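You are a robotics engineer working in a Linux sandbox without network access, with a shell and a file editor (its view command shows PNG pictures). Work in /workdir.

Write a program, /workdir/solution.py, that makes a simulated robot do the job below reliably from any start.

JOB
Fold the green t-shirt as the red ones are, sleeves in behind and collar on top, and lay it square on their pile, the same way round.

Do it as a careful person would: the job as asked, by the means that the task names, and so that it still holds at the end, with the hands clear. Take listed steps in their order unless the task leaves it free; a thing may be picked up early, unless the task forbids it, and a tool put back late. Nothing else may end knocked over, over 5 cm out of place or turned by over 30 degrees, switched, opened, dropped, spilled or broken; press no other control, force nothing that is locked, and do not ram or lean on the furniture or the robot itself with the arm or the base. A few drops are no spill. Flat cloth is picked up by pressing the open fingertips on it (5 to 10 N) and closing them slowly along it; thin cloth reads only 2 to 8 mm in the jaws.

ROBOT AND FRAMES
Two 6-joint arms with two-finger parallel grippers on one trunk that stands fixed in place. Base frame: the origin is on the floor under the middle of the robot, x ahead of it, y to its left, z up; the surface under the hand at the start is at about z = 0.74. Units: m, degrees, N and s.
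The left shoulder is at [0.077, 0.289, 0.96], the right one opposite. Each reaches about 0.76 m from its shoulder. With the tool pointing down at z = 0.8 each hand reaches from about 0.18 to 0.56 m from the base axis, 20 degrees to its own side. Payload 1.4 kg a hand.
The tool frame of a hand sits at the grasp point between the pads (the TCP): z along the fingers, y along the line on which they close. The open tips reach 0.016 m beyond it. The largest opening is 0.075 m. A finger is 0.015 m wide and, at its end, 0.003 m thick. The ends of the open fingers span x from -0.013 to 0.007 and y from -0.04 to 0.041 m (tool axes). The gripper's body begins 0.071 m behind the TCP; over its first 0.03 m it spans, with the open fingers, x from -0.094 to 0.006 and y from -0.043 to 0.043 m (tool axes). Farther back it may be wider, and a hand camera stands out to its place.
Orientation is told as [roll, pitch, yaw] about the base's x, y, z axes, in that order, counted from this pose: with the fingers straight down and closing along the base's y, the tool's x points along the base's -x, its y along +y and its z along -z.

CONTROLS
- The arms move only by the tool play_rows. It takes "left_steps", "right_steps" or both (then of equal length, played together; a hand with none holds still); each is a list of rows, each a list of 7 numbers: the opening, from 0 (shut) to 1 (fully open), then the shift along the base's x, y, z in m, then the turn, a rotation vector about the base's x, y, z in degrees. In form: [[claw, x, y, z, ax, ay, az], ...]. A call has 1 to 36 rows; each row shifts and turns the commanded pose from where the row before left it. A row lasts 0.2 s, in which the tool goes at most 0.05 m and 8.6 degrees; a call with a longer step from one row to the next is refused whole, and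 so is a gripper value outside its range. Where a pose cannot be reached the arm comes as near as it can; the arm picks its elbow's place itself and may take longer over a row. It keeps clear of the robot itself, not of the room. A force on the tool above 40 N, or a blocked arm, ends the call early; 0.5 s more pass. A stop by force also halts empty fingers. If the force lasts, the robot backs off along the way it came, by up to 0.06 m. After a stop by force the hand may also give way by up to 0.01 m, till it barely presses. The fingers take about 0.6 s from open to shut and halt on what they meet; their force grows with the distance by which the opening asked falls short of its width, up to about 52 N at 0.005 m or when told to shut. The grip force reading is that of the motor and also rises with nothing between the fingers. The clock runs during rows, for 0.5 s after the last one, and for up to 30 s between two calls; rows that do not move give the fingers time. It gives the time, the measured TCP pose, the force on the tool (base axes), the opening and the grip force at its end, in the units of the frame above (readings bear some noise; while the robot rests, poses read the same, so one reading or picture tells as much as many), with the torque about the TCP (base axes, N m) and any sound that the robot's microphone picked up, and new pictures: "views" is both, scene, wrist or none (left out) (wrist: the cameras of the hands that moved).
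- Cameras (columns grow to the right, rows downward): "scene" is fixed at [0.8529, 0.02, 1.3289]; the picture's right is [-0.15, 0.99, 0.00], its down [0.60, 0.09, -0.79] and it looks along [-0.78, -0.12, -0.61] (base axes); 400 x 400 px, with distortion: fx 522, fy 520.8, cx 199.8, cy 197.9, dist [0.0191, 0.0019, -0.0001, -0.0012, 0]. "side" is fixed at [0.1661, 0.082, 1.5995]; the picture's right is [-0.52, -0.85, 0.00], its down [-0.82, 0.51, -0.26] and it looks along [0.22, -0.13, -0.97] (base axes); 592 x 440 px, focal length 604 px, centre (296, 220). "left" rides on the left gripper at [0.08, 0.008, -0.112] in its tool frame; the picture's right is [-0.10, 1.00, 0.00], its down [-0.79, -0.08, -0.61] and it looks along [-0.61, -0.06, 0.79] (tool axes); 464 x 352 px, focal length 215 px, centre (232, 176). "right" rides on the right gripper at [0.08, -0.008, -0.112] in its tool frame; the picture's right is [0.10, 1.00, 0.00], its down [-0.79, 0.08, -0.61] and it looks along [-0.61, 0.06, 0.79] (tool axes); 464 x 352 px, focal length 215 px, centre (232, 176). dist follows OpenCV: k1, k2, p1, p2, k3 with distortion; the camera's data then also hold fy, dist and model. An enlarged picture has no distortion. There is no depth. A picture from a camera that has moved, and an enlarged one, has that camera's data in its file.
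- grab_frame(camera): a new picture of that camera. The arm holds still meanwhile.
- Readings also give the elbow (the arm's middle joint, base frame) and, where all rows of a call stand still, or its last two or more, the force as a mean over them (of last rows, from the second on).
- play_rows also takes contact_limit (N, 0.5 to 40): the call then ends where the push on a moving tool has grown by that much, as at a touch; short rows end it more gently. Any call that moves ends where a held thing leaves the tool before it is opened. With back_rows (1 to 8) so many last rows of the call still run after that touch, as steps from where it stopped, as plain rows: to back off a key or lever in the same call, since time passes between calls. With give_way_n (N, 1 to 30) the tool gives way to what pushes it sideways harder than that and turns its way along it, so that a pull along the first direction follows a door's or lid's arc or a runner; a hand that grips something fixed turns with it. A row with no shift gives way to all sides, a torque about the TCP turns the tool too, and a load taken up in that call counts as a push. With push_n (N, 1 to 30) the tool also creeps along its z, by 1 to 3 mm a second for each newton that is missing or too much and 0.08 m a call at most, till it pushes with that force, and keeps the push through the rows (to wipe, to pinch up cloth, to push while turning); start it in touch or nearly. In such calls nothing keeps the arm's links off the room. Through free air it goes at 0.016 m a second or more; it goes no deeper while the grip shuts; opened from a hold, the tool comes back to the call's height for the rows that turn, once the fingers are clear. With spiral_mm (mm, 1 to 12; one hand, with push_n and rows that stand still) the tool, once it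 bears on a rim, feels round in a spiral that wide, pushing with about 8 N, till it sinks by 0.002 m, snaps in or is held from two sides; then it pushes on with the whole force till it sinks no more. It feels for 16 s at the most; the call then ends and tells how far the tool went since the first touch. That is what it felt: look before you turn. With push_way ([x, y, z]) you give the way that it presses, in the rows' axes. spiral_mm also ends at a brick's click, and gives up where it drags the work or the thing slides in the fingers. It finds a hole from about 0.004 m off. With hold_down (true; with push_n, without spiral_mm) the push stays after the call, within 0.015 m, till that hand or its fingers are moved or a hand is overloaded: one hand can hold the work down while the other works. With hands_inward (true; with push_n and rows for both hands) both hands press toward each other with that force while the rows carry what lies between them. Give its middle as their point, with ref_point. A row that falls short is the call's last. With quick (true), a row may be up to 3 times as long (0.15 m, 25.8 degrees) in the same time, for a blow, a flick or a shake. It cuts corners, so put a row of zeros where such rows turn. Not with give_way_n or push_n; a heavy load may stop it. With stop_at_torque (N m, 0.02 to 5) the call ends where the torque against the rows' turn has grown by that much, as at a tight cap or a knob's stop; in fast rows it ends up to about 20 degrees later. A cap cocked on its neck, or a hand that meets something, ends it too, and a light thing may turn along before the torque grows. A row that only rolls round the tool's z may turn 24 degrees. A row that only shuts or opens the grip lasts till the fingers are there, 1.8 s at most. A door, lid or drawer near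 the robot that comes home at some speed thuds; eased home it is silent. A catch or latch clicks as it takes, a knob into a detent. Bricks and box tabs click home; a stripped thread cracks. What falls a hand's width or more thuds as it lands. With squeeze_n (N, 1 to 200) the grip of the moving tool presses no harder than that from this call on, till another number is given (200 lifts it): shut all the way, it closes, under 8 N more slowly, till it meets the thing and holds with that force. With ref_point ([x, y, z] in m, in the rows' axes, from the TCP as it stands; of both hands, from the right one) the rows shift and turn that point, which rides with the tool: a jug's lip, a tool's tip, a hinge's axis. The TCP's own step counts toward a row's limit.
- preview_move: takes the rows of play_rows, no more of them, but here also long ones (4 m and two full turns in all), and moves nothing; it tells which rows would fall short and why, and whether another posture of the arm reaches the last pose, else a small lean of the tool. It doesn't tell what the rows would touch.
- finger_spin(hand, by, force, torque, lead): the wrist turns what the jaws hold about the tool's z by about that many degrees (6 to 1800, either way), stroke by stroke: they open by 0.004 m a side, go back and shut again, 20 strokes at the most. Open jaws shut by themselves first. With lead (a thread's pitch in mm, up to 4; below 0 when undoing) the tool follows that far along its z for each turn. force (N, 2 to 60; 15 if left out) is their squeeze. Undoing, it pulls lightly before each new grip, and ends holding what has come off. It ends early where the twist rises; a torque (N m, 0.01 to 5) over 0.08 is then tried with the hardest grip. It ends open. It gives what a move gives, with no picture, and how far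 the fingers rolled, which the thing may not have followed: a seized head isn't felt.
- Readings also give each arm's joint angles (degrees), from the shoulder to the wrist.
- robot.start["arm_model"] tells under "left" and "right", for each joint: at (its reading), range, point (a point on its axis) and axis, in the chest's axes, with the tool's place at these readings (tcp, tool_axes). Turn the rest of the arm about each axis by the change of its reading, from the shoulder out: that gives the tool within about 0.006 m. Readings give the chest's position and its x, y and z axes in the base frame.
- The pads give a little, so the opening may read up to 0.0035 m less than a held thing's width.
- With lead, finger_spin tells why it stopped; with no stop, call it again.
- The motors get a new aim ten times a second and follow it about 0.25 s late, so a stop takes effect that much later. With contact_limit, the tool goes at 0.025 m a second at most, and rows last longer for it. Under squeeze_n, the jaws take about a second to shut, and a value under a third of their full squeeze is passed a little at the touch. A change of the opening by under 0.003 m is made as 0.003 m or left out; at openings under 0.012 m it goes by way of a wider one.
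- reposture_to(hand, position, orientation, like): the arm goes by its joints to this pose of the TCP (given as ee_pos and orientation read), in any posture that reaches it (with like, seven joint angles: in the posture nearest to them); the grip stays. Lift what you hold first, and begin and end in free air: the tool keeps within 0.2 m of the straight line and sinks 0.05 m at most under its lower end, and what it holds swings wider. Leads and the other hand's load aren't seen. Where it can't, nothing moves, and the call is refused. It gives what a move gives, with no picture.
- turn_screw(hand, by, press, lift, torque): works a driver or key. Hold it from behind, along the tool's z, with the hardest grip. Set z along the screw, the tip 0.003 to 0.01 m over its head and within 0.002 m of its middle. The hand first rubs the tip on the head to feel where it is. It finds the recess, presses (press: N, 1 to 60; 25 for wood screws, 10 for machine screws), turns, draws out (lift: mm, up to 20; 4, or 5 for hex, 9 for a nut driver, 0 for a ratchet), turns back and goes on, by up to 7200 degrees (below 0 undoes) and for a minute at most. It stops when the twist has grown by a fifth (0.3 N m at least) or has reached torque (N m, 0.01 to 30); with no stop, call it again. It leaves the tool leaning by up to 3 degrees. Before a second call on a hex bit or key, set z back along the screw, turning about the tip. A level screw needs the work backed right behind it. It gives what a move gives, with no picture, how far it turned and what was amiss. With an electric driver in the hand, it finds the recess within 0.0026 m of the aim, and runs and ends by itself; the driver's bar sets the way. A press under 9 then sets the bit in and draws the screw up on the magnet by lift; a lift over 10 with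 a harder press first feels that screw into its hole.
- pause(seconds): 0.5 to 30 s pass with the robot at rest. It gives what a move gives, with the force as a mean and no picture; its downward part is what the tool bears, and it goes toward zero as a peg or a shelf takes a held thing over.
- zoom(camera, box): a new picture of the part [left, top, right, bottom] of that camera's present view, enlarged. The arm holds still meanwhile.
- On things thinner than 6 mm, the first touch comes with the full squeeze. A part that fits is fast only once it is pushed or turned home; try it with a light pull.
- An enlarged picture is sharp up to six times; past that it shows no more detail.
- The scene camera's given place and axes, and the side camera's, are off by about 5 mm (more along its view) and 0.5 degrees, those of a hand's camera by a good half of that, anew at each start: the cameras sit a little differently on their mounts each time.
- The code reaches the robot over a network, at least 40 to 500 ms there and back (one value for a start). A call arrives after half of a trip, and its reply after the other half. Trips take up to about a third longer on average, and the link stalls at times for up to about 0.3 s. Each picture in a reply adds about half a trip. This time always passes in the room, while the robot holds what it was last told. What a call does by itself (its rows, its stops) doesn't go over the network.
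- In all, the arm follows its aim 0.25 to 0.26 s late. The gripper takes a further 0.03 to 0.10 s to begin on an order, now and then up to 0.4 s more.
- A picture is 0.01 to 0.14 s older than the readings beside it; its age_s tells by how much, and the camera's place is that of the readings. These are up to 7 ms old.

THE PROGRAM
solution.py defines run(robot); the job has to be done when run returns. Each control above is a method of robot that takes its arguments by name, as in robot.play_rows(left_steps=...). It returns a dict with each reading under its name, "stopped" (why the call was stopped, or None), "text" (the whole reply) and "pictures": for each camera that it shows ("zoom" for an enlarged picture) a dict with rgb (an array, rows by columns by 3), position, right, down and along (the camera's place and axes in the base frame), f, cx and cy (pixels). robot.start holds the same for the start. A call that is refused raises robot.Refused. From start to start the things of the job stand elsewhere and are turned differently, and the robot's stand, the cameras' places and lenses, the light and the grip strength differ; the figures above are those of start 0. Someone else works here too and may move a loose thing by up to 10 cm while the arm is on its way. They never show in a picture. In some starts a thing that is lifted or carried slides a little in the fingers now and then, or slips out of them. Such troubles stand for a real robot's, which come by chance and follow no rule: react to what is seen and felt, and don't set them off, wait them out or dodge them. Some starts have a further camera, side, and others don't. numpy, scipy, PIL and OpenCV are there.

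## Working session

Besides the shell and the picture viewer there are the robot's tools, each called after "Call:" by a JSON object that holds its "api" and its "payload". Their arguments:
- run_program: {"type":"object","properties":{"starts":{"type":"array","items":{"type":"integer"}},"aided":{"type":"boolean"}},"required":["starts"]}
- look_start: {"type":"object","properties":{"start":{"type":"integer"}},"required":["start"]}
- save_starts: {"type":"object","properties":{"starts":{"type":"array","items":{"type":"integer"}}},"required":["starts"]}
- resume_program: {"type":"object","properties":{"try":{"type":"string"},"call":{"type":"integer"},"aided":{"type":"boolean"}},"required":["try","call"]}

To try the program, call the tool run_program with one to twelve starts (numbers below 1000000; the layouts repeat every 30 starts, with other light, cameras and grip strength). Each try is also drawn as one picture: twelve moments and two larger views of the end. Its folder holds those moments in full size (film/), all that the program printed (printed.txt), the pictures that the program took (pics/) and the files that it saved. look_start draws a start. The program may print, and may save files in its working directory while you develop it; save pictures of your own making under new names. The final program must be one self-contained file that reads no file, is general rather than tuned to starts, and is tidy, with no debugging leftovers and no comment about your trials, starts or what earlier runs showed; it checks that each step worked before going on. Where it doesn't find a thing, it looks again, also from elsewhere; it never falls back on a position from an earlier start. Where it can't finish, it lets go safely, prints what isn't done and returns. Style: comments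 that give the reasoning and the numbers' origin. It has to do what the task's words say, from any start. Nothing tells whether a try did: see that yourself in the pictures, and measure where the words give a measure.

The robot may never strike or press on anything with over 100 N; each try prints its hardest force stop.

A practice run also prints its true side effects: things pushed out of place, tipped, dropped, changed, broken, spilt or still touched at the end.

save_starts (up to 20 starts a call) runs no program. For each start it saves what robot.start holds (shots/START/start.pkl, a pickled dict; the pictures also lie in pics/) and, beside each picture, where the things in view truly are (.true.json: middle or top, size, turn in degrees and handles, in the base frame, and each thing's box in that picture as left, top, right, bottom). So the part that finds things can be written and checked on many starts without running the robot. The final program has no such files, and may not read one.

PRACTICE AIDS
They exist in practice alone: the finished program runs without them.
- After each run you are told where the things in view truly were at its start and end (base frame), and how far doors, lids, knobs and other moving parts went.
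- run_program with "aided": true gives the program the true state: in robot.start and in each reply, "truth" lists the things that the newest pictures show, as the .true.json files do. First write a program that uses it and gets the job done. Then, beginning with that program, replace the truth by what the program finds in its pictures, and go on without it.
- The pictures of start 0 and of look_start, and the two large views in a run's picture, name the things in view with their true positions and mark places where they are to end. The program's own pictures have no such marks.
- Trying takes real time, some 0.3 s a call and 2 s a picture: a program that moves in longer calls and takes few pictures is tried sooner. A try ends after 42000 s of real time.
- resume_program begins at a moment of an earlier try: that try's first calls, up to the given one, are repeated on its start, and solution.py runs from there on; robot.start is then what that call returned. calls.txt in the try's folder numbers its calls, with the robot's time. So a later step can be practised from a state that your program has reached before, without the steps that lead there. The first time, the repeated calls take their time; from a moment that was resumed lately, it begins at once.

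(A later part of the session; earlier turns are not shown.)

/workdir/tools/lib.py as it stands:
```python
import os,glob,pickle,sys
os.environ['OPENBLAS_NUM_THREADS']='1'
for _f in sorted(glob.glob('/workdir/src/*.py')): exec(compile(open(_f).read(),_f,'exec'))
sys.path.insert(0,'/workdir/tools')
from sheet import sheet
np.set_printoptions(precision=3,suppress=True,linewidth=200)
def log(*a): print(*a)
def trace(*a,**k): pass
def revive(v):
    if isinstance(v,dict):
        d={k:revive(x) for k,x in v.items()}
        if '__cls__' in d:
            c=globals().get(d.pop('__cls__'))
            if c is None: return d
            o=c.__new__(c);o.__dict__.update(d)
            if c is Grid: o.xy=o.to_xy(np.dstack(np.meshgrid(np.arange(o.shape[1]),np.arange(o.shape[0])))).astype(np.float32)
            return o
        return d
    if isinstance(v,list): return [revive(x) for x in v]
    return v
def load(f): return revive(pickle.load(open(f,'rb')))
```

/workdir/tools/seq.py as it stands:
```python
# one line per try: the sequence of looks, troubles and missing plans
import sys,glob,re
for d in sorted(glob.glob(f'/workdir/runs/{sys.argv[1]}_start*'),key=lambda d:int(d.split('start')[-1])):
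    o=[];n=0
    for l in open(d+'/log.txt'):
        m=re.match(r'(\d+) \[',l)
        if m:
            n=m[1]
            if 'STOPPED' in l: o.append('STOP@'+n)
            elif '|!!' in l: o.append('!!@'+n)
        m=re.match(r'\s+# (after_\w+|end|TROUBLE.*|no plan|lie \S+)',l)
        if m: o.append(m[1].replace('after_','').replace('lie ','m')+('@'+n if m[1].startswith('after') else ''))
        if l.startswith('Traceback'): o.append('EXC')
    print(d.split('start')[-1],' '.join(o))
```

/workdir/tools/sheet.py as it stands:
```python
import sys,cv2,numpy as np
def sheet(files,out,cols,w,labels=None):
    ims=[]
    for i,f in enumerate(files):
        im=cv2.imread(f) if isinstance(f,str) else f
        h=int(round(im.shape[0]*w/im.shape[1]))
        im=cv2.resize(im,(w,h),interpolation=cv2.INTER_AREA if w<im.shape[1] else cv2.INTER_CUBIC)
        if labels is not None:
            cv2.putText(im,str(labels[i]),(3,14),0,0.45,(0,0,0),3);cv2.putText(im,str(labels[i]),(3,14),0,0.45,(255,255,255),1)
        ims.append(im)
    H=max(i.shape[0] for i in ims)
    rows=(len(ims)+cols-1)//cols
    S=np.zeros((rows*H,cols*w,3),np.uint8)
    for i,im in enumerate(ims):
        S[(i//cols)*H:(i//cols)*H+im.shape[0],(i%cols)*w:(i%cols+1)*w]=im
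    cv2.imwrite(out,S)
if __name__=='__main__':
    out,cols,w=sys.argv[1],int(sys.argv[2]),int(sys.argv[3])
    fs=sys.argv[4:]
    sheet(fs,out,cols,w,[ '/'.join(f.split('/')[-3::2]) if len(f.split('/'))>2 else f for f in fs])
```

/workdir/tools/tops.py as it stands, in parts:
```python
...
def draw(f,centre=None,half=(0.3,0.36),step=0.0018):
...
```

Call:
{"api": "run_program", "payload": {"starts": [0,3,12,15,21,24,1,9,5,4,8,13], "aided": true}}

```text
start 0: the program ran to its end; ended at 283 s after 191 calls; force stops 0; side effects: none; picture: runs/018_start0/film.png
truly, at the start (base frame, m): green t-shirt middle [0.445, 0.033, 0.767], its own corners (two of the hem, then the upper outer ends) [[0.434, 0.119, 0.742], [0.435, 0.077, 0.742], [0.497, -0.016, 0.741], [0.393, 0.094, 0.751]], the middle of its top edge [0.438, 0.127, 0.743], 24% lying open; folded red t-shirt middle [0.41, -0.431, 0.771], turned -89.0 degrees; folded red t-shirt middle [0.42, -0.427, 0.75], turned -91.0 degrees
truly, at the end (base frame, m): green t-shirt middle [0.444, -0.101, 0.752], its own corners (two of the hem, then the upper outer ends) [[0.603, 0.061, 0.744], [0.472, -0.023, 0.765], [0.247, -0.199, 0.757], [0.631, -0.104, 0.741]], the middle of its top edge [0.42, -0.243, 0.742], 55% lying open; folded red t-shirt middle [0.41, -0.431, 0.771], turned -89.0 degrees; folded red t-shirt middle [0.42, -0.427, 0.75], turned -91.0 degrees

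start 3: the program ran to its end; ended at 308 s after 185 calls; force stops 0; side effects: none; picture: runs/018_start3/film.png
truly, at the start (base frame, m): green t-shirt middle [0.383, -0.029, 0.767], its own corners (two of the hem, then the upper outer ends) [[0.382, 0.058, 0.742], [0.378, 0.016, 0.742], [0.428, -0.084, 0.741], [0.339, 0.038, 0.751]], the middle of its top edge [0.387, 0.064, 0.743], 24% lying open; folded red t-shirt middle [0.41, -0.431, 0.771], turned -89.0 degrees; folded red t-shirt middle [0.42, -0.427, 0.75], turned -91.0 degrees
truly, at the end (base frame, m): green t-shirt middle [0.368, -0.006, 0.746], its own corners (two of the hem, then the upper outer ends) [[0.452, 0.029, 0.742], [0.294, 0.252, 0.743], [0.563, 0.115, 0.751], [0.252, -0.266, 0.748]], the middle of its top edge [0.475, -0.129, 0.742], 68% lying open; folded red t-shirt middle [0.41, -0.431, 0.771], turned -89.0 degrees; folded red t-shirt middle [0.42, -0.427, 0.75], turned -91.0 degrees

start 12: the program ran to its end; ended at 309 s after 199 calls; force stops 0; side effects: none; picture: runs/018_start12/film.png
truly, at the start (base frame, m): green t-shirt middle [0.387, 0.017, 0.767], its own corners (two of the hem, then the upper outer ends) [[0.424, 0.096, 0.742], [0.403, 0.06, 0.742], [0.405, -0.052, 0.741], [0.376, 0.097, 0.751]], the middle of its top edge [0.431, 0.1, 0.743], 24% lying open; folded red t-shirt middle [0.41, -0.431, 0.771], turned -89.0 degrees; folded red t-shirt middle [0.42, -0.427, 0.75], turned -91.0 degrees
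truly, at the end (base frame, m): green t-shirt middle [0.313, 0.014, 0.75], its own corners (two of the hem, then the upper outer ends) [[0.277, -0.226, 0.761], [0.33, 0.0, 0.771], [0.436, 0.176, 0.752], [0.465, -0.02, 0.749]], the middle of its top edge [0.323, 0.191, 0.746], 44% lying open; folded red t-shirt middle [0.41, -0.431, 0.771], turned -89.0 degrees; folded red t-shirt middle [0.42, -0.427, 0.75], turned -91.0 degrees

start 15: the program ran to its end; ended at 256 s after 182 calls; force stops 0; side effects: none; picture: runs/018_start15/film.png
truly, at the start (base frame, m): green t-shirt middle [0.388, 0.025, 0.767], its own corners (two of the hem, then the upper outer ends) [[0.356, 0.106, 0.742], [0.368, 0.065, 0.742], [0.45, -0.011, 0.741], [0.323, 0.072, 0.751]], the middle of its top edge [0.359, 0.114, 0.743], 24% lying open; folded red t-shirt middle [0.41, -0.431, 0.771], turned -89.0 degrees; folded red t-shirt middle [0.42, -0.427, 0.75], turned -91.0 degrees
truly, at the end (base frame, m): green t-shirt middle [0.399, -0.419, 0.792], its own corners (two of the hem, then the upper outer ends) [[0.467, -0.398, 0.788], [0.488, -0.516, 0.783], [0.437, -0.481, 0.786], [0.425, -0.479, 0.798]], the middle of its top edge [0.525, -0.391, 0.781], 32% lying open; folded red t-shirt middle [0.409, -0.432, 0.771], turned -89.0 degrees; folded red t-shirt middle [0.42, -0.427, 0.75], turned -91.0 degrees

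start 21: the program ran to its end; ended at 295 s after 207 calls; force stops 0; side effects: none; picture: runs/018_start21/film.png
truly, at the start (base frame, m): green t-shirt middle [0.409, -0.04, 0.767], its own corners (two of the hem, then the upper outer ends) [[0.399, 0.046, 0.742], [0.4, 0.004, 0.742], [0.46, -0.09, 0.741], [0.359, 0.022, 0.751]], the middle of its top edge [0.404, 0.053, 0.743], 24% lying open; folded red t-shirt middle [0.41, -0.431, 0.771], turned -89.0 degrees
truly, at the end (base frame, m): green t-shirt middle [0.414, -0.037, 0.745], its own corners (two of the hem, then the upper outer ends) [[0.56, 0.168, 0.742], [0.288, 0.171, 0.745], [0.268, -0.177, 0.756], [0.654, -0.116, 0.748]], the middle of its top edge [0.411, -0.222, 0.742], 89% lying open; folded red t-shirt middle [0.41, -0.431, 0.771], turned -89.0 degrees; folded red t-shirt middle [0.42, -0.427, 0.75], turned -91.0 degrees

start 24: the program ran to its end; ended at 284 s after 177 calls; force stops 0; side effects: none; picture: runs/018_start24/film.png
truly, at the start (base frame, m): green t-shirt middle [0.44, -0.041, 0.767], its own corners (two of the hem, then the upper outer ends) [[0.439, 0.046, 0.742], [0.435, 0.004, 0.742], [0.485, -0.096, 0.741], [0.396, 0.026, 0.751]], the middle of its top edge [0.444, 0.052, 0.743], 24% lying open; folded red t-shirt middle [0.41, -0.431, 0.771], turned -89.0 degrees; folded red t-shirt middle [0.42, -0.427, 0.75], turned -91.0 degrees
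truly, at the end (base frame, m): green t-shirt middle [0.403, -0.422, 0.796], its own corners (two of the hem, then the upper outer ends) [[0.454, -0.391, 0.788], [0.465, -0.489, 0.785], [0.456, -0.47, 0.795], [0.454, -0.467, 0.803]], the middle of its top edge [0.519, -0.38, 0.789], 28% lying open; folded red t-shirt middle [0.41, -0.433, 0.771], turned -88.0 degrees; folded red t-shirt middle [0.42, -0.427, 0.75], turned -91.0 degrees

start 1: the program ran to its end; ended at 260 s after 169 calls; force stops 0; side effects: none; picture: runs/018_start1/film.png
truly, at the start (base frame, m): green t-shirt middle [0.377, -0.067, 0.767], its own corners (two of the hem, then the upper outer ends) [[0.355, 0.018, 0.742], [0.362, -0.024, 0.742], [0.434, -0.11, 0.741], [0.318, -0.012, 0.751]], the middle of its top edge [0.359, 0.025, 0.743], 24% lying open; folded red t-shirt middle [0.36, -0.481, 0.771], turned -89.0 degrees; folded red t-shirt middle [0.37, -0.477, 0.75], turned -91.0 degrees
truly, at the end (base frame, m): green t-shirt middle [0.348, -0.466, 0.792], its own corners (two of the hem, then the upper outer ends) [[0.397, -0.429, 0.791], [0.423, -0.526, 0.783], [0.378, -0.424, 0.794], [0.404, -0.526, 0.794]], the middle of its top edge [0.474, -0.452, 0.787], 28% lying open; folded red t-shirt middle [0.369, -0.48, 0.75], turned -91.0 degrees; folded red t-shirt middle [0.356, -0.498, 0.771], turned -83.0 degrees

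start 9: the program ran to its end; ended at 298 s after 226 calls; force stops 0; side effects: none; picture: runs/018_start9/film.png
truly, at the start (base frame, m): green t-shirt middle [0.344, -0.028, 0.767], its own corners (two of the hem, then the upper outer ends) [[0.376, 0.053, 0.742], [0.357, 0.016, 0.742], [0.365, -0.096, 0.741], [0.329, 0.051, 0.751]], the middle of its top edge [0.384, 0.057, 0.743], 24% lying open; folded red t-shirt middle [0.36, -0.481, 0.771], turned -89.0 degrees; folded red t-shirt middle [0.37, -0.477, 0.75], turned -91.0 degrees
truly, at the end (base frame, m): green t-shirt middle [0.368, -0.455, 0.792], its own corners (two of the hem, then the upper outer ends) [[0.374, -0.418, 0.789], [0.426, -0.487, 0.796], [0.46, -0.448, 0.783], [0.386, -0.481, 0.805]], the middle of its top edge [0.479, -0.429, 0.774], 30% lying open; folded red t-shirt middle [0.36, -0.481, 0.771], turned -89.0 degrees; folded red t-shirt middle [0.37, -0.477, 0.75], turned -91.0 degrees

start 5: the program ran to its end; ended at 244 s after 170 calls; force stops 0; side effects: none; picture: runs/018_start5/film.png
truly, at the start (base frame, m): green t-shirt middle [0.418, -0.192, 0.767], its own corners (two of the hem, then the upper outer ends) [[0.427, -0.106, 0.742], [0.419, -0.147, 0.742], [0.457, -0.252, 0.741], [0.382, -0.121, 0.751]], the middle of its top edge [0.433, -0.1, 0.743], 24% lying open; folded red t-shirt middle [0.36, -0.581, 0.771], turned -89.0 degrees; folded red t-shirt middle [0.37, -0.577, 0.75], turned -91.0 degrees
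truly, at the end (base frame, m): green t-shirt middle [0.348, -0.572, 0.791], its own corners (two of the hem, then the upper outer ends) [[0.414, -0.549, 0.787], [0.439, -0.668, 0.791], [0.376, -0.58, 0.786], [0.386, -0.634, 0.792]], the middle of its top edge [0.466, -0.567, 0.768], 30% lying open; folded red t-shirt middle [0.346, -0.595, 0.771], turned -88.0 degrees; folded red t-shirt middle [0.364, -0.584, 0.75], turned -92.0 degrees

start 4: the program ran to its end; ended at 195 s after 142 calls; force stops 0; side effects: none; picture: runs/018_start4/film.png
truly, at the start (base frame, m): green t-shirt middle [0.371, -0.178, 0.767], its own corners (two of the hem, then the upper outer ends) [[0.358, -0.092, 0.742], [0.36, -0.134, 0.742], [0.424, -0.225, 0.741], [0.318, -0.118, 0.751]], the middle of its top edge [0.362, -0.085, 0.743], 24% lying open
truly, at the end (base frame, m): green t-shirt middle [0.357, 0.108, 0.753], its own corners (two of the hem, then the upper outer ends) [[0.339, 0.169, 0.751], [0.438, 0.187, 0.752], [0.397, 0.086, 0.745], [0.416, 0.15, 0.755]], the middle of its top edge [0.376, 0.236, 0.742], 30% lying open; folded red t-shirt middle [0.36, -0.681, 0.771], turned -89.0 degrees; folded red t-shirt middle [0.37, -0.677, 0.75], turned -91.0 degrees

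start 8: the program ran to its end; ended at 248 s after 183 calls; force stops 0; side effects: none; picture: runs/018_start8/film.png
truly, at the start (base frame, m): green t-shirt middle [0.362, -0.208, 0.767], its own corners (two of the hem, then the upper outer ends) [[0.366, -0.121, 0.742], [0.36, -0.162, 0.742], [0.405, -0.265, 0.741], [0.322, -0.138, 0.751]], the middle of its top edge [0.371, -0.114, 0.743], 24% lying open; folded red t-shirt middle [0.41, -0.681, 0.771], turned -89.0 degrees
truly, at the end (base frame, m): green t-shirt middle [0.42, -0.673, 0.791], its own corners (two of the hem, then the upper outer ends) [[0.457, -0.583, 0.792], [0.454, -0.726, 0.79], [0.45, -0.787, 0.784], [0.468, -0.706, 0.798]], the middle of its top edge [0.537, -0.656, 0.764], 33% lying open; folded red t-shirt middle [0.42, -0.677, 0.75], turned -91.0 degrees

start 13: the program ran to its end; ended at 298 s after 215 calls; force stops 0; side effects: none; picture: runs/018_start13/film.png
truly, at the start (base frame, m): green t-shirt middle [0.433, -0.117, 0.767], its own corners (two of the hem, then the upper outer ends) [[0.401, -0.036, 0.742], [0.413, -0.076, 0.742], [0.495, -0.151, 0.741], [0.368, -0.069, 0.751]], the middle of its top edge [0.403, -0.028, 0.743], 24% lying open; folded red t-shirt middle [0.41, -0.581, 0.771], turned -89.0 degrees; folded red t-shirt middle [0.42, -0.577, 0.75], turned -91.0 degrees
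truly, at the end (base frame, m): green t-shirt middle [0.381, -0.559, 0.795], its own corners (two of the hem, then the upper outer ends) [[0.437, -0.516, 0.787], [0.486, -0.61, 0.783], [0.369, -0.593, 0.791], [0.412, -0.61, 0.8]], the middle of its top edge [0.499, -0.568, 0.783], 28% lying open; folded red t-shirt middle [0.41, -0.581, 0.771], turned -89.0 degrees; folded red t-shirt middle [0.42, -0.577, 0.75], turned -91.0 degrees
```

```bash
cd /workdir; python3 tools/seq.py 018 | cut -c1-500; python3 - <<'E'
exec(open('/workdir/tools/tops.py').read().split("if __name__")[0])
ims=[];names=[]
S=(15,24,1,9,5,8,13,4)
for tag in ('after_strip','after_half','end'):
  for s in S:
    fs=sorted(glob.glob(f'runs/018_start{s}/tr_*_{tag}.pkl'))
    ims.append(draw(fs[-1],None,(0.23,0.23) if tag=='after_strip' else (0.16,0.16),0.0016) if fs else np.zeros((200,200,3),np.uint8));names.append(f'{s} {tag}')
sheet(ims,'v/a.png',8,200,names)
E
```

```text
0 start@53 m0.27 spread@73 m0.35 spread@93 m0.71 no plan no plan hem@104 m0.54 hem@114 m0.52 spread@135 m0.83 hem@146 m0.83 no plan side@158 m0.84 side@170 m0.6 over@181 m0.7 STOP@189
1 start@53 m0.29 spread@74 m0.7 hem@87 m0.85 side@98 m1.02 over@110 m0.78 strip@121 half@137 end end
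3 start@53 m0.28 spread@74 m0.39 side@85 m0.68 side@93 m0.66 STOP@97 side@104 m0.72 side@114 m1.16 no plan no plan spread@134 m0.7 side@145 m0.75 side@156 m0.76 side@167 m0.85
4 start@53 m0.29 spread@74 m0.55 hem@88 m0.9 side@99 m1.27 over@111 m0.89 strip@122 half@138 no plan
5 start@53 m0.27 spread@73 m0.7 hem@88 m1.14 side@99 m0.87 over@111 m0.86 strip@122 half@138 end end
8 start@53 m0.28 spread@74 m0.63 hem@85 m0.79 side@96 m1.07 side@104 m1.11 side@112 m1.11 over@124 m0.63 strip@135 half@151 end end
9 start@53 m0.27 spread@74 m0.65 hem@85 m0.72 side@96 m0.93 over@108 m0.87 side@121 m1.05 side@129 m1.11 side@137 m1.11 over@149 m0.56 side@160 m0.71 over@171 m0.78 strip@182 half@198 end end
12 start@53 m0.28 spread@73 m0.55 hem@84 m0.8 side@95 m0.89 over@106 m0.81 side@117 m0.84 STOP@122 side@128 m0.44 no plan no plan TROUBLE the shirt's end lies out of reach spread@150 m0.28 spread@155 m0.29 spread@160 m0.3 spread@181 m0.36
13 start@53 m0.28 spread@76 m0.58 spread@84 m0.57 hem@95 m0.72 side@105 m1.09 side@113 m1.27 side@123 m1.25 over@135 m0.67 side@146 m0.83 over@158 m0.87 strip@169 half@185 end end
15 start@53 m0.28 spread@71 m0.62 hem@82 m1.09 side@93 m0.68 over@105 m0.83 over@113 m0.85 over@121 m0.84 strip@132 no plan no plan TROUBLE the arms are in each other's way half@154 end end
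21 start@53 m0.28 spread@73 m0.54 spread@81 m0.54 spread@89 m0.54 spread@97 m0.54 hem@108 m0.49 hem@118 m0.47 spread@138 m0.47 hem@150 m0.44 hem@163 m0.84 no plan no plan spread@186 m0.94 hem@198 m0.65
24 start@53 m0.27 spread@77 m0.58 hem@91 m0.89 side@102 m1.01 over@113 m0.72 strip@124 no plan no plan half@140 STOP@166 TROUBLE an arm was held up on its way end end
```

View /workdir/v/a.png

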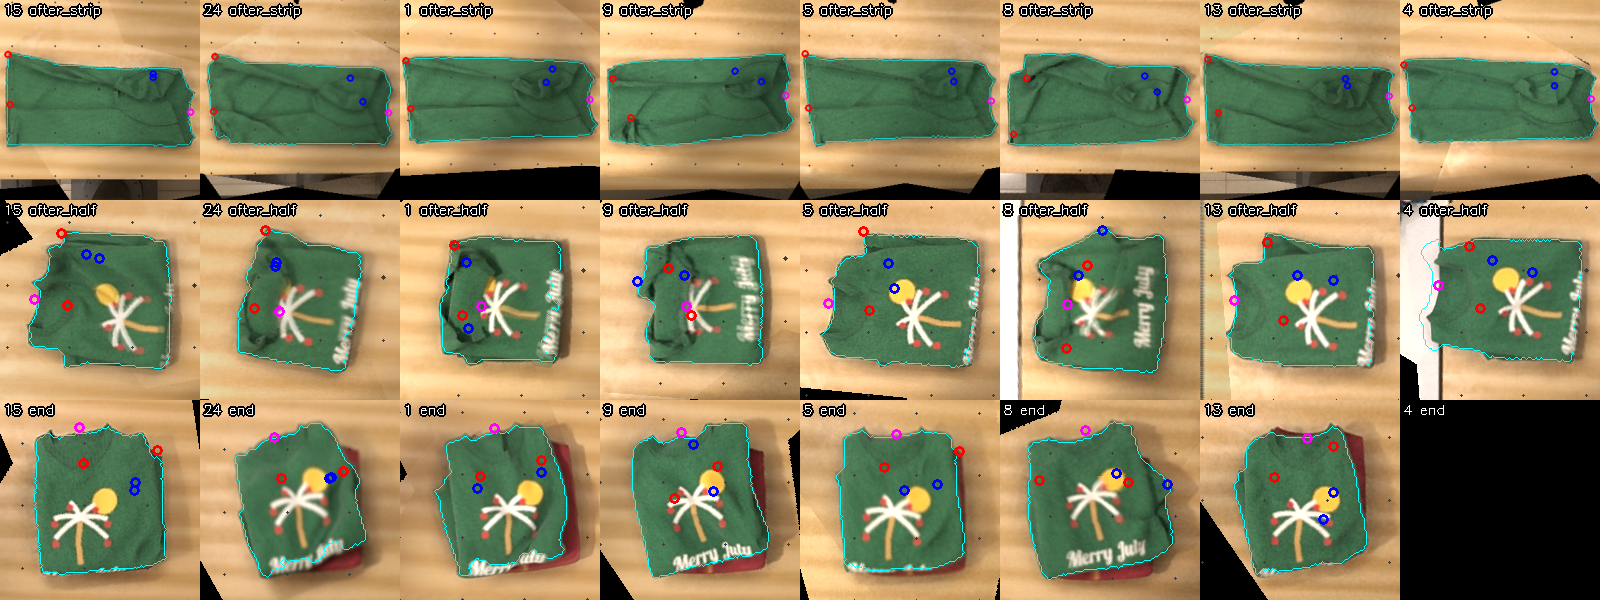

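```bash
cd /workdir && for s in 15 24 1 9 5 8 13 4; do echo "== $s $(grep -h '# variant' runs/018_start$s/log.txt | cut -c14-260 | tr -d "' ")"; awk '/after_strip/{k=1} k' runs/018_start$s/log.txt | grep -h "# box\|# widths\|# tow\|# end (\|# carried\|# pile\|# folded\|# pinched" | sed 's/np.float64//g;s/array//g;s/  */ /g' | cut -c1-200 | awk '/# tow/{t=$0;next} {if(t)print t;t="";print}'; done
```

```text
== 15 {lead:0.025,hem:(0.012,0.45),slack:{left:0.025,right:0.045},neck:0.015,rise:0.6,over:0.0,hitch:(0.022,1,0.6),across:90,straight:0.08,lift:0.04,film:1}
 # box [0.362 0.001] -91.7 [0.42 0.18] out 0.024 in 0.016
 # widths [0.204, 0.184, 0.178, 0.176, 0.179]
 # pinched {'left': (([ 0.433, -0.188, 0.748]), ([ 0.439, -0.187]), -77, 35.0, 0.0028), 'right': (([ 0.279, -0.209, 0.745]), ([ 0.283, -0.207]), 73, 30.0, 0.0018)}
 # folded {'left': (([0.449, 0.171, 0.769]), ([0.446, 0.178]), 0.0028), 'right': (([0.295, 0.201, 0.767]), ([0.293, 0.209]), 0.0018)}
 # box [0.377 0.144] -92.7 [0.208 0.206] out 0.014 in 0.021
 # widths [0.165, 0.214, 0.207, 0.208, 0.204]
 # pile {'centre': ([ 0.402, -0.429]), 'yaw': 0.0, 'size': ([0.211, 0.182])}
 # tow 0.08 38 0.76
 # pinched {'right': (([0.452, 0.063, 0.745]), ([0.454, 0.058]), 42, 11.0, 0.0063)}
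 # carried [ 0.324 -0.507 0.798] [ 0.319 -0.51 ] 0.0038
 # box [ 0.406 -0.423] 3.5 [0.219 0.2 ] out 0.009 in 0.019
 # widths [0.199, 0.203, 0.204, 0.203, 0.179]
 # end (([0.005, 0.006]), (3.500686808096731), ([0.219, 0.2 ]))
== 24 {lead:0.025,hem:(0.016,0.55),slack:{left:0.025,right:0.045},neck:0.026,rise:0.7,over:0.0,hitch:(0.025,0,0.7),across:90,straight:0.24,lift:0.05,film:1}
 # box [ 0.359 -0.003] -90.6 [0.409 0.179] out 0.02 in 0.015
 # widths [0.197, 0.185, 0.182, 0.176, 0.174]
 # pinched {'left': (([ 0.427, -0.188, 0.748]), ([ 0.432, -0.188]), -91, 35.0, 0.0041), 'right': (([ 0.293, -0.188, 0.746]), ([ 0.282, -0.187]), 89, 30.0, 0.0039)}
 # folded {'left': (([0.431, 0.157, 0.767]), ([0.433, 0.169]), 0.0039), 'right': (([0.291, 0.182, 0.77 ]), ([0.285, 0.184]), 0.0039)}
 # box [0.36 0.133] -102.1 [0.173 0.194] out 0.006 in 0.008
 # widths [0.2, 0.202, 0.194, 0.195, 0.192]
 # pile {'centre': ([ 0.416, -0.43 ]), 'yaw': 0.0, 'size': ([0.212, 0.18 ])}
 # tow 0.24 47 0.63
 # pinched {'right': (([0.423, 0.121, 0.747]), ([0.431, 0.118]), 78, 21.0, 0.0074)}
 # carried [ 0.415 -0.497 0.799] [ 0.416 -0.502] 0.0069
 # box [ 0.425 -0.417] 13.3 [0.198 0.179] out 0.014 in 0.014
 # widths [0.181, 0.185, 0.198, 0.181, 0.163]
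 # end (([0.009, 0.013]), (13.27139252211299), ([0.198, 0.179]))
== 1 {lead:0.065,hem:(0.012,0.45),slack:{left:0.025,right:0.045},neck:0.026,rise:0.6,over:0.0,hitch:(0.025,0.5,0.7),across:90,straight:0.2,lift:0.03,film:1}
 # box [ 0.351 -0.01 ] -88.5 [0.421 0.184] out 0.01 in 0.017
 # widths [0.192, 0.187, 0.183, 0.176, 0.174]
 # pinched {'left': (([ 0.285, -0.206, 0.748]), ([ 0.279, -0.205]), -89, 30.0, 0.0037), 'right': (([ 0.421, -0.187, 0.747]), ([ 0.427, -0.185]), 91, 30.0, 0.004)}
 # folded {'left': (([0.278, 0.176, 0.771]), ([0.267, 0.18 ]), 0.0037), 'right': (([0.414, 0.168, 0.767]), ([0.416, 0.17 ]), 0.0037)}
 # box [0.353 0.137] -91.2 [0.168 0.19 ] out 0.015 in 0.011
 # widths [0.18, 0.201, 0.195, 0.191, 0.191]
 # pile {'centre': ([ 0.354, -0.481]), 'yaw': 0.0, 'size': ([0.208, 0.18 ])}
 # tow 0.2 31 0.74
 # pinched {'right': (([0.415, 0.109, 0.748]), ([0.422, 0.106]), 66, 14.0, 0.007)}
 # carried [ 0.326 -0.545 0.798] [ 0.324 -0.551] 0.0067
 # box [ 0.364 -0.462] 16.5 [0.202 0.194] out 0.016 in 0.033
 # widths [0.18, 0.198, 0.2, 0.197, 0.159]
 # end (([0.01 , 0.019]), (16.483283767359154), ([0.202, 0.194]))
== 9 {lead:0.025,hem:(0.012,0.45),slack:{left:0.025,right:0.045},neck:0.026,rise:0.8,over:0.0,hitch:(0.03,1,0.6),across:0,straight:0.16,lift:0.025,film:1}
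 # box [ 0.348 -0.006] -85.8 [0.412 0.185] out 0.008 in 0.01
 # widths [0.183, 0.198, 0.191, 0.181, 0.181]
 # pinched {'left': (([ 0.286, -0.202, 0.749]), ([ 0.282, -0.2 ]), -86, 30.0, 0.0038), 'right': (([ 0.435, -0.182, 0.747]), ([ 0.442, -0.183]), 94, 30.0, 0.0035)}
 # folded {'left': (([0.261, 0.158, 0.767]), ([0.256, 0.168]), 0.0038), 'right': (([0.413, 0.179, 0.768]), ([0.414, 0.18 ]), 0.0035)}
 # box [0.333 0.131] -88.6 [0.183 0.2 ] out 0.012 in 0.013
 # widths [0.186, 0.195, 0.201, 0.203, 0.206]
 # pile {'centre': ([ 0.355, -0.479]), 'yaw': 2.385948419570923, 'size': ([0.208, 0.181])}
 # tow 0.16 41 0.84
 # pinched {'right': (([0.404, 0.073, 0.751]), ([0.405, 0.071]), -40, 0.0, 0.0034)}
 # carried [ 0.3 -0.546 0.797] [ 0.296 -0.552] 0.0032
 # box [ 0.373 -0.453] 12.9 [0.21 0.192] out 0.007 in 0.013
 # widths [0.197, 0.194, 0.189, 0.192, 0.191]
 # end (([0.019, 0.026]), (10.485671393541963), ([0.21 , 0.192]))
== 5 {lead:0.065,hem:(0.016,0.55),slack:{left:0.025,right:0.045},neck:0.015,rise:0.7,over:0.0,hitch:(0.022,1,0.6),across:90,straight:0.24,lift:0.025,film:1}
 # box [ 0.354 -0.008] -88.3 [0.421 0.181] out 0.016 in 0.017
 # widths [0.193, 0.186, 0.18, 0.176, 0.174]
 # pinched {'left': (([ 0.282, -0.223, 0.749]), ([ 0.276, -0.222]), -88, 30.0, 0.0029), 'right': (([ 0.419, -0.197, 0.747]), ([ 0.426, -0.197]), 92, 30.0, 0.0023)}
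 # folded {'left': (([0.275, 0.182, 0.769]), ([0.268, 0.193]), 0.0029), 'right': (([0.407, 0.177, 0.769]), ([0.417, 0.181]), 0.0023)}
 # box [0.353 0.143] -94.8 [0.224 0.2 ] out 0.014 in 0.037
 # widths [0.161, 0.201, 0.203, 0.205, 0.204]
 # pile {'centre': ([ 0.359, -0.58 ]), 'yaw': 0.0, 'size': ([0.21, 0.18])}
 # tow 0.24 46 1.03
 # pinched {'right': (([0.419, 0.052, 0.747]), ([0.423, 0.047]), 36, 7.0, 0.0078)}
 # carried [ 0.274 -0.654 0.797] [ 0.269 -0.658] 0.0072
 # box [ 0.358 -0.573] 3.2 [0.214 0.188] out 0.01 in 0.011
 # widths [0.19, 0.192, 0.189, 0.192, 0.177]
 # end (([-0.001, 0.007]), (3.1617634748393186), ([0.214, 0.188]))
== 8 {lead:0.065,hem:(0.012,0.45),slack:{left:0.025,right:0.045},neck:0.015,rise:0.8,over:0.0,hitch:(0.022,1,0.6),across:90,straight:0.0,lift:0.025,film:1}
 # box [ 0.353 -0.041] -89.2 [0.411 0.181] out 0.025 in 0.017
 # widths [0.205, 0.206, 0.192, 0.174, 0.168]
 # pinched {'left': (([ 0.29 , -0.245, 0.75 ]), ([ 0.285, -0.244]), -89, 30.0, 0.0034), 'right': (([ 0.422, -0.229, 0.747]), ([ 0.428, -0.227]), 91, 30.0, 0.0025)}
 # folded {'left': (([0.289, 0.14 , 0.77 ]), ([0.28 , 0.151]), 0.0034), 'right': (([0.418, 0.149, 0.768]), ([0.423, 0.148]), 0.0022)}
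 # box [0.364 0.098] -95.6 [0.195 0.211] out 0.011 in 0.026
 # widths [0.183, 0.212, 0.225, 0.211, 0.219]
 # pile {'centre': ([ 0.405, -0.678]), 'yaw': 1.5911200046539307, 'size': ([0.212, 0.183])}
 # tow 0.0 21 0.89
 # pinched {'right': (([0.437, 0.019, 0.748]), ([0.44 , 0.014]), 42, 4.0, 0.0074)}
 # carried [ 0.35 -0.764 0.806] [ 0.332 -0.763] 0.0043
 # box [ 0.425 -0.674] 11.3 [0.215 0.215] out 0.011 in 0.028
 # widths [0.217, 0.221, 0.23, 0.199, 0.172]
 # end (([0.02 , 0.003]), (9.674545038915255), ([0.215, 0.215]))
== 13 {lead:0.025,hem:(0.012,0.45),slack:{left:0.025,right:0.045},neck:0.015,rise:0.7,over:0.0,hitch:(0.022,1,0.6),across:90,straight:0.24,lift:0.065,film:1}
 # box [ 0.346 -0.001] -89.1 [0.425 0.177] out 0.03 in 0.018
 # widths [0.201, 0.184, 0.179, 0.176, 0.163]
 # pinched {'left': (([ 0.283, -0.205, 0.749]), ([ 0.28 , -0.203]), -89, 30.0, 0.0029), 'right': (([ 0.415, -0.203, 0.745]), ([ 0.42 , -0.202]), 91, 30.0, 0.0025)}
 # folded {'left': (([0.283, 0.195, 0.769]), ([0.274, 0.197]), 0.0027), 'right': (([0.407, 0.199, 0.765]), ([0.414, 0.201]), 0.0025)}
 # box [0.355 0.152] -92.6 [0.218 0.188] out 0.015 in 0.032
 # widths [0.151, 0.203, 0.198, 0.19, 0.19]
 # pile {'centre': ([ 0.408, -0.58 ]), 'yaw': 1.2453851699829102, 'size': ([0.21 , 0.179])}
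 # tow 0.24 48 1.08
 # pinched {'right': (([0.421, 0.068, 0.749]), ([0.423, 0.063]), 37, 11.0, 0.0055)}
 # carried [ 0.329 -0.647 0.799] [ 0.323 -0.654] 0.0048
 # box [ 0.398 -0.555] 12.0 [0.208 0.187] out 0.013 in 0.023
 # widths [0.187, 0.189, 0.191, 0.192, 0.162]
 # end (([-0.01 , 0.025]), (10.795905914205775), ([0.208, 0.187]))
== 4 {lead:0.025,hem:(0.016,0.55),slack:{left:0.025,right:0.045},neck:0.015,rise:0.6,over:0.0,hitch:(0.03,1,0.7),across:90,straight:0.16,lift:0.025,film:1}
 # box [ 0.353 -0.037] -90.1 [0.419 0.18 ] out 0.015 in 0.016
 # widths [0.191, 0.191, 0.18, 0.174, 0.17]
 # pinched {'left': (([ 0.283, -0.235, 0.748]), ([ 0.279, -0.235]), -90, 30.0, 0.0032), 'right': (([ 0.413, -0.229, 0.747]), ([ 0.422, -0.23 ]), 90, 30.0, 0.0022)}
 # folded {'left': (([0.29 , 0.161, 0.771]), ([0.28 , 0.162]), 0.0032), 'right': (([0.417, 0.153, 0.767]), ([0.425, 0.153]), 0.0022)}
 # box [0.355 0.135] -93.0 [0.243 0.187] out 0.01 in 0.02
 # widths [0.175, 0.176, 0.189, 0.189, 0.192]
 # pile {'centre': ([ 0.353, -0.678]), 'yaw': 1.1457648277282715, 'size': ([0.213, 0.181])}
```

```bash
cd /workdir && ls runs/018_start15 | grep "^s_" | tr '\n' ' '; python3 tools/sheet.py v/b.png 5 320 $(ls runs/018_start15/s_*_tow_left.jpg runs/018_start15/s_*end_right.jpg runs/018_start1/s_*_tow_left.jpg runs/018_start1/s_*end_right.jpg runs/018_start5/s_*_tow_left.jpg runs/018_start5/s_*end_right.jpg runs/018_start13/s_*_tow_left.jpg runs/018_start13/s_*end_right.jpg| sort -t_ -k2,2 -s)
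```

```text
s_126_fold_scene.jpg s_127_fold_side.jpg s_137_foldmid_scene.jpg s_138_foldmid_side.jpg s_140_fold_scene.jpg s_141_fold_side.jpg s_142_fold_left.jpg s_143_fold_right.jpg s_145_trouble_scene.jpg s_146_trouble_side.jpg s_161_tow_side.jpg s_162_tow_left.jpg s_163_tow_right.jpg s_165_tow_side.jpg s_166_tow_left.jpg s_167_tow_right.jpg s_169_tow_side.jpg s_170_tow_left.jpg s_171_tow_right.jpg s_173_tow_side.jpg s_174_tow_left.jpg s_175_tow_right.jpg s_180_end_side.jpg s_181_end_right.jpg 
```

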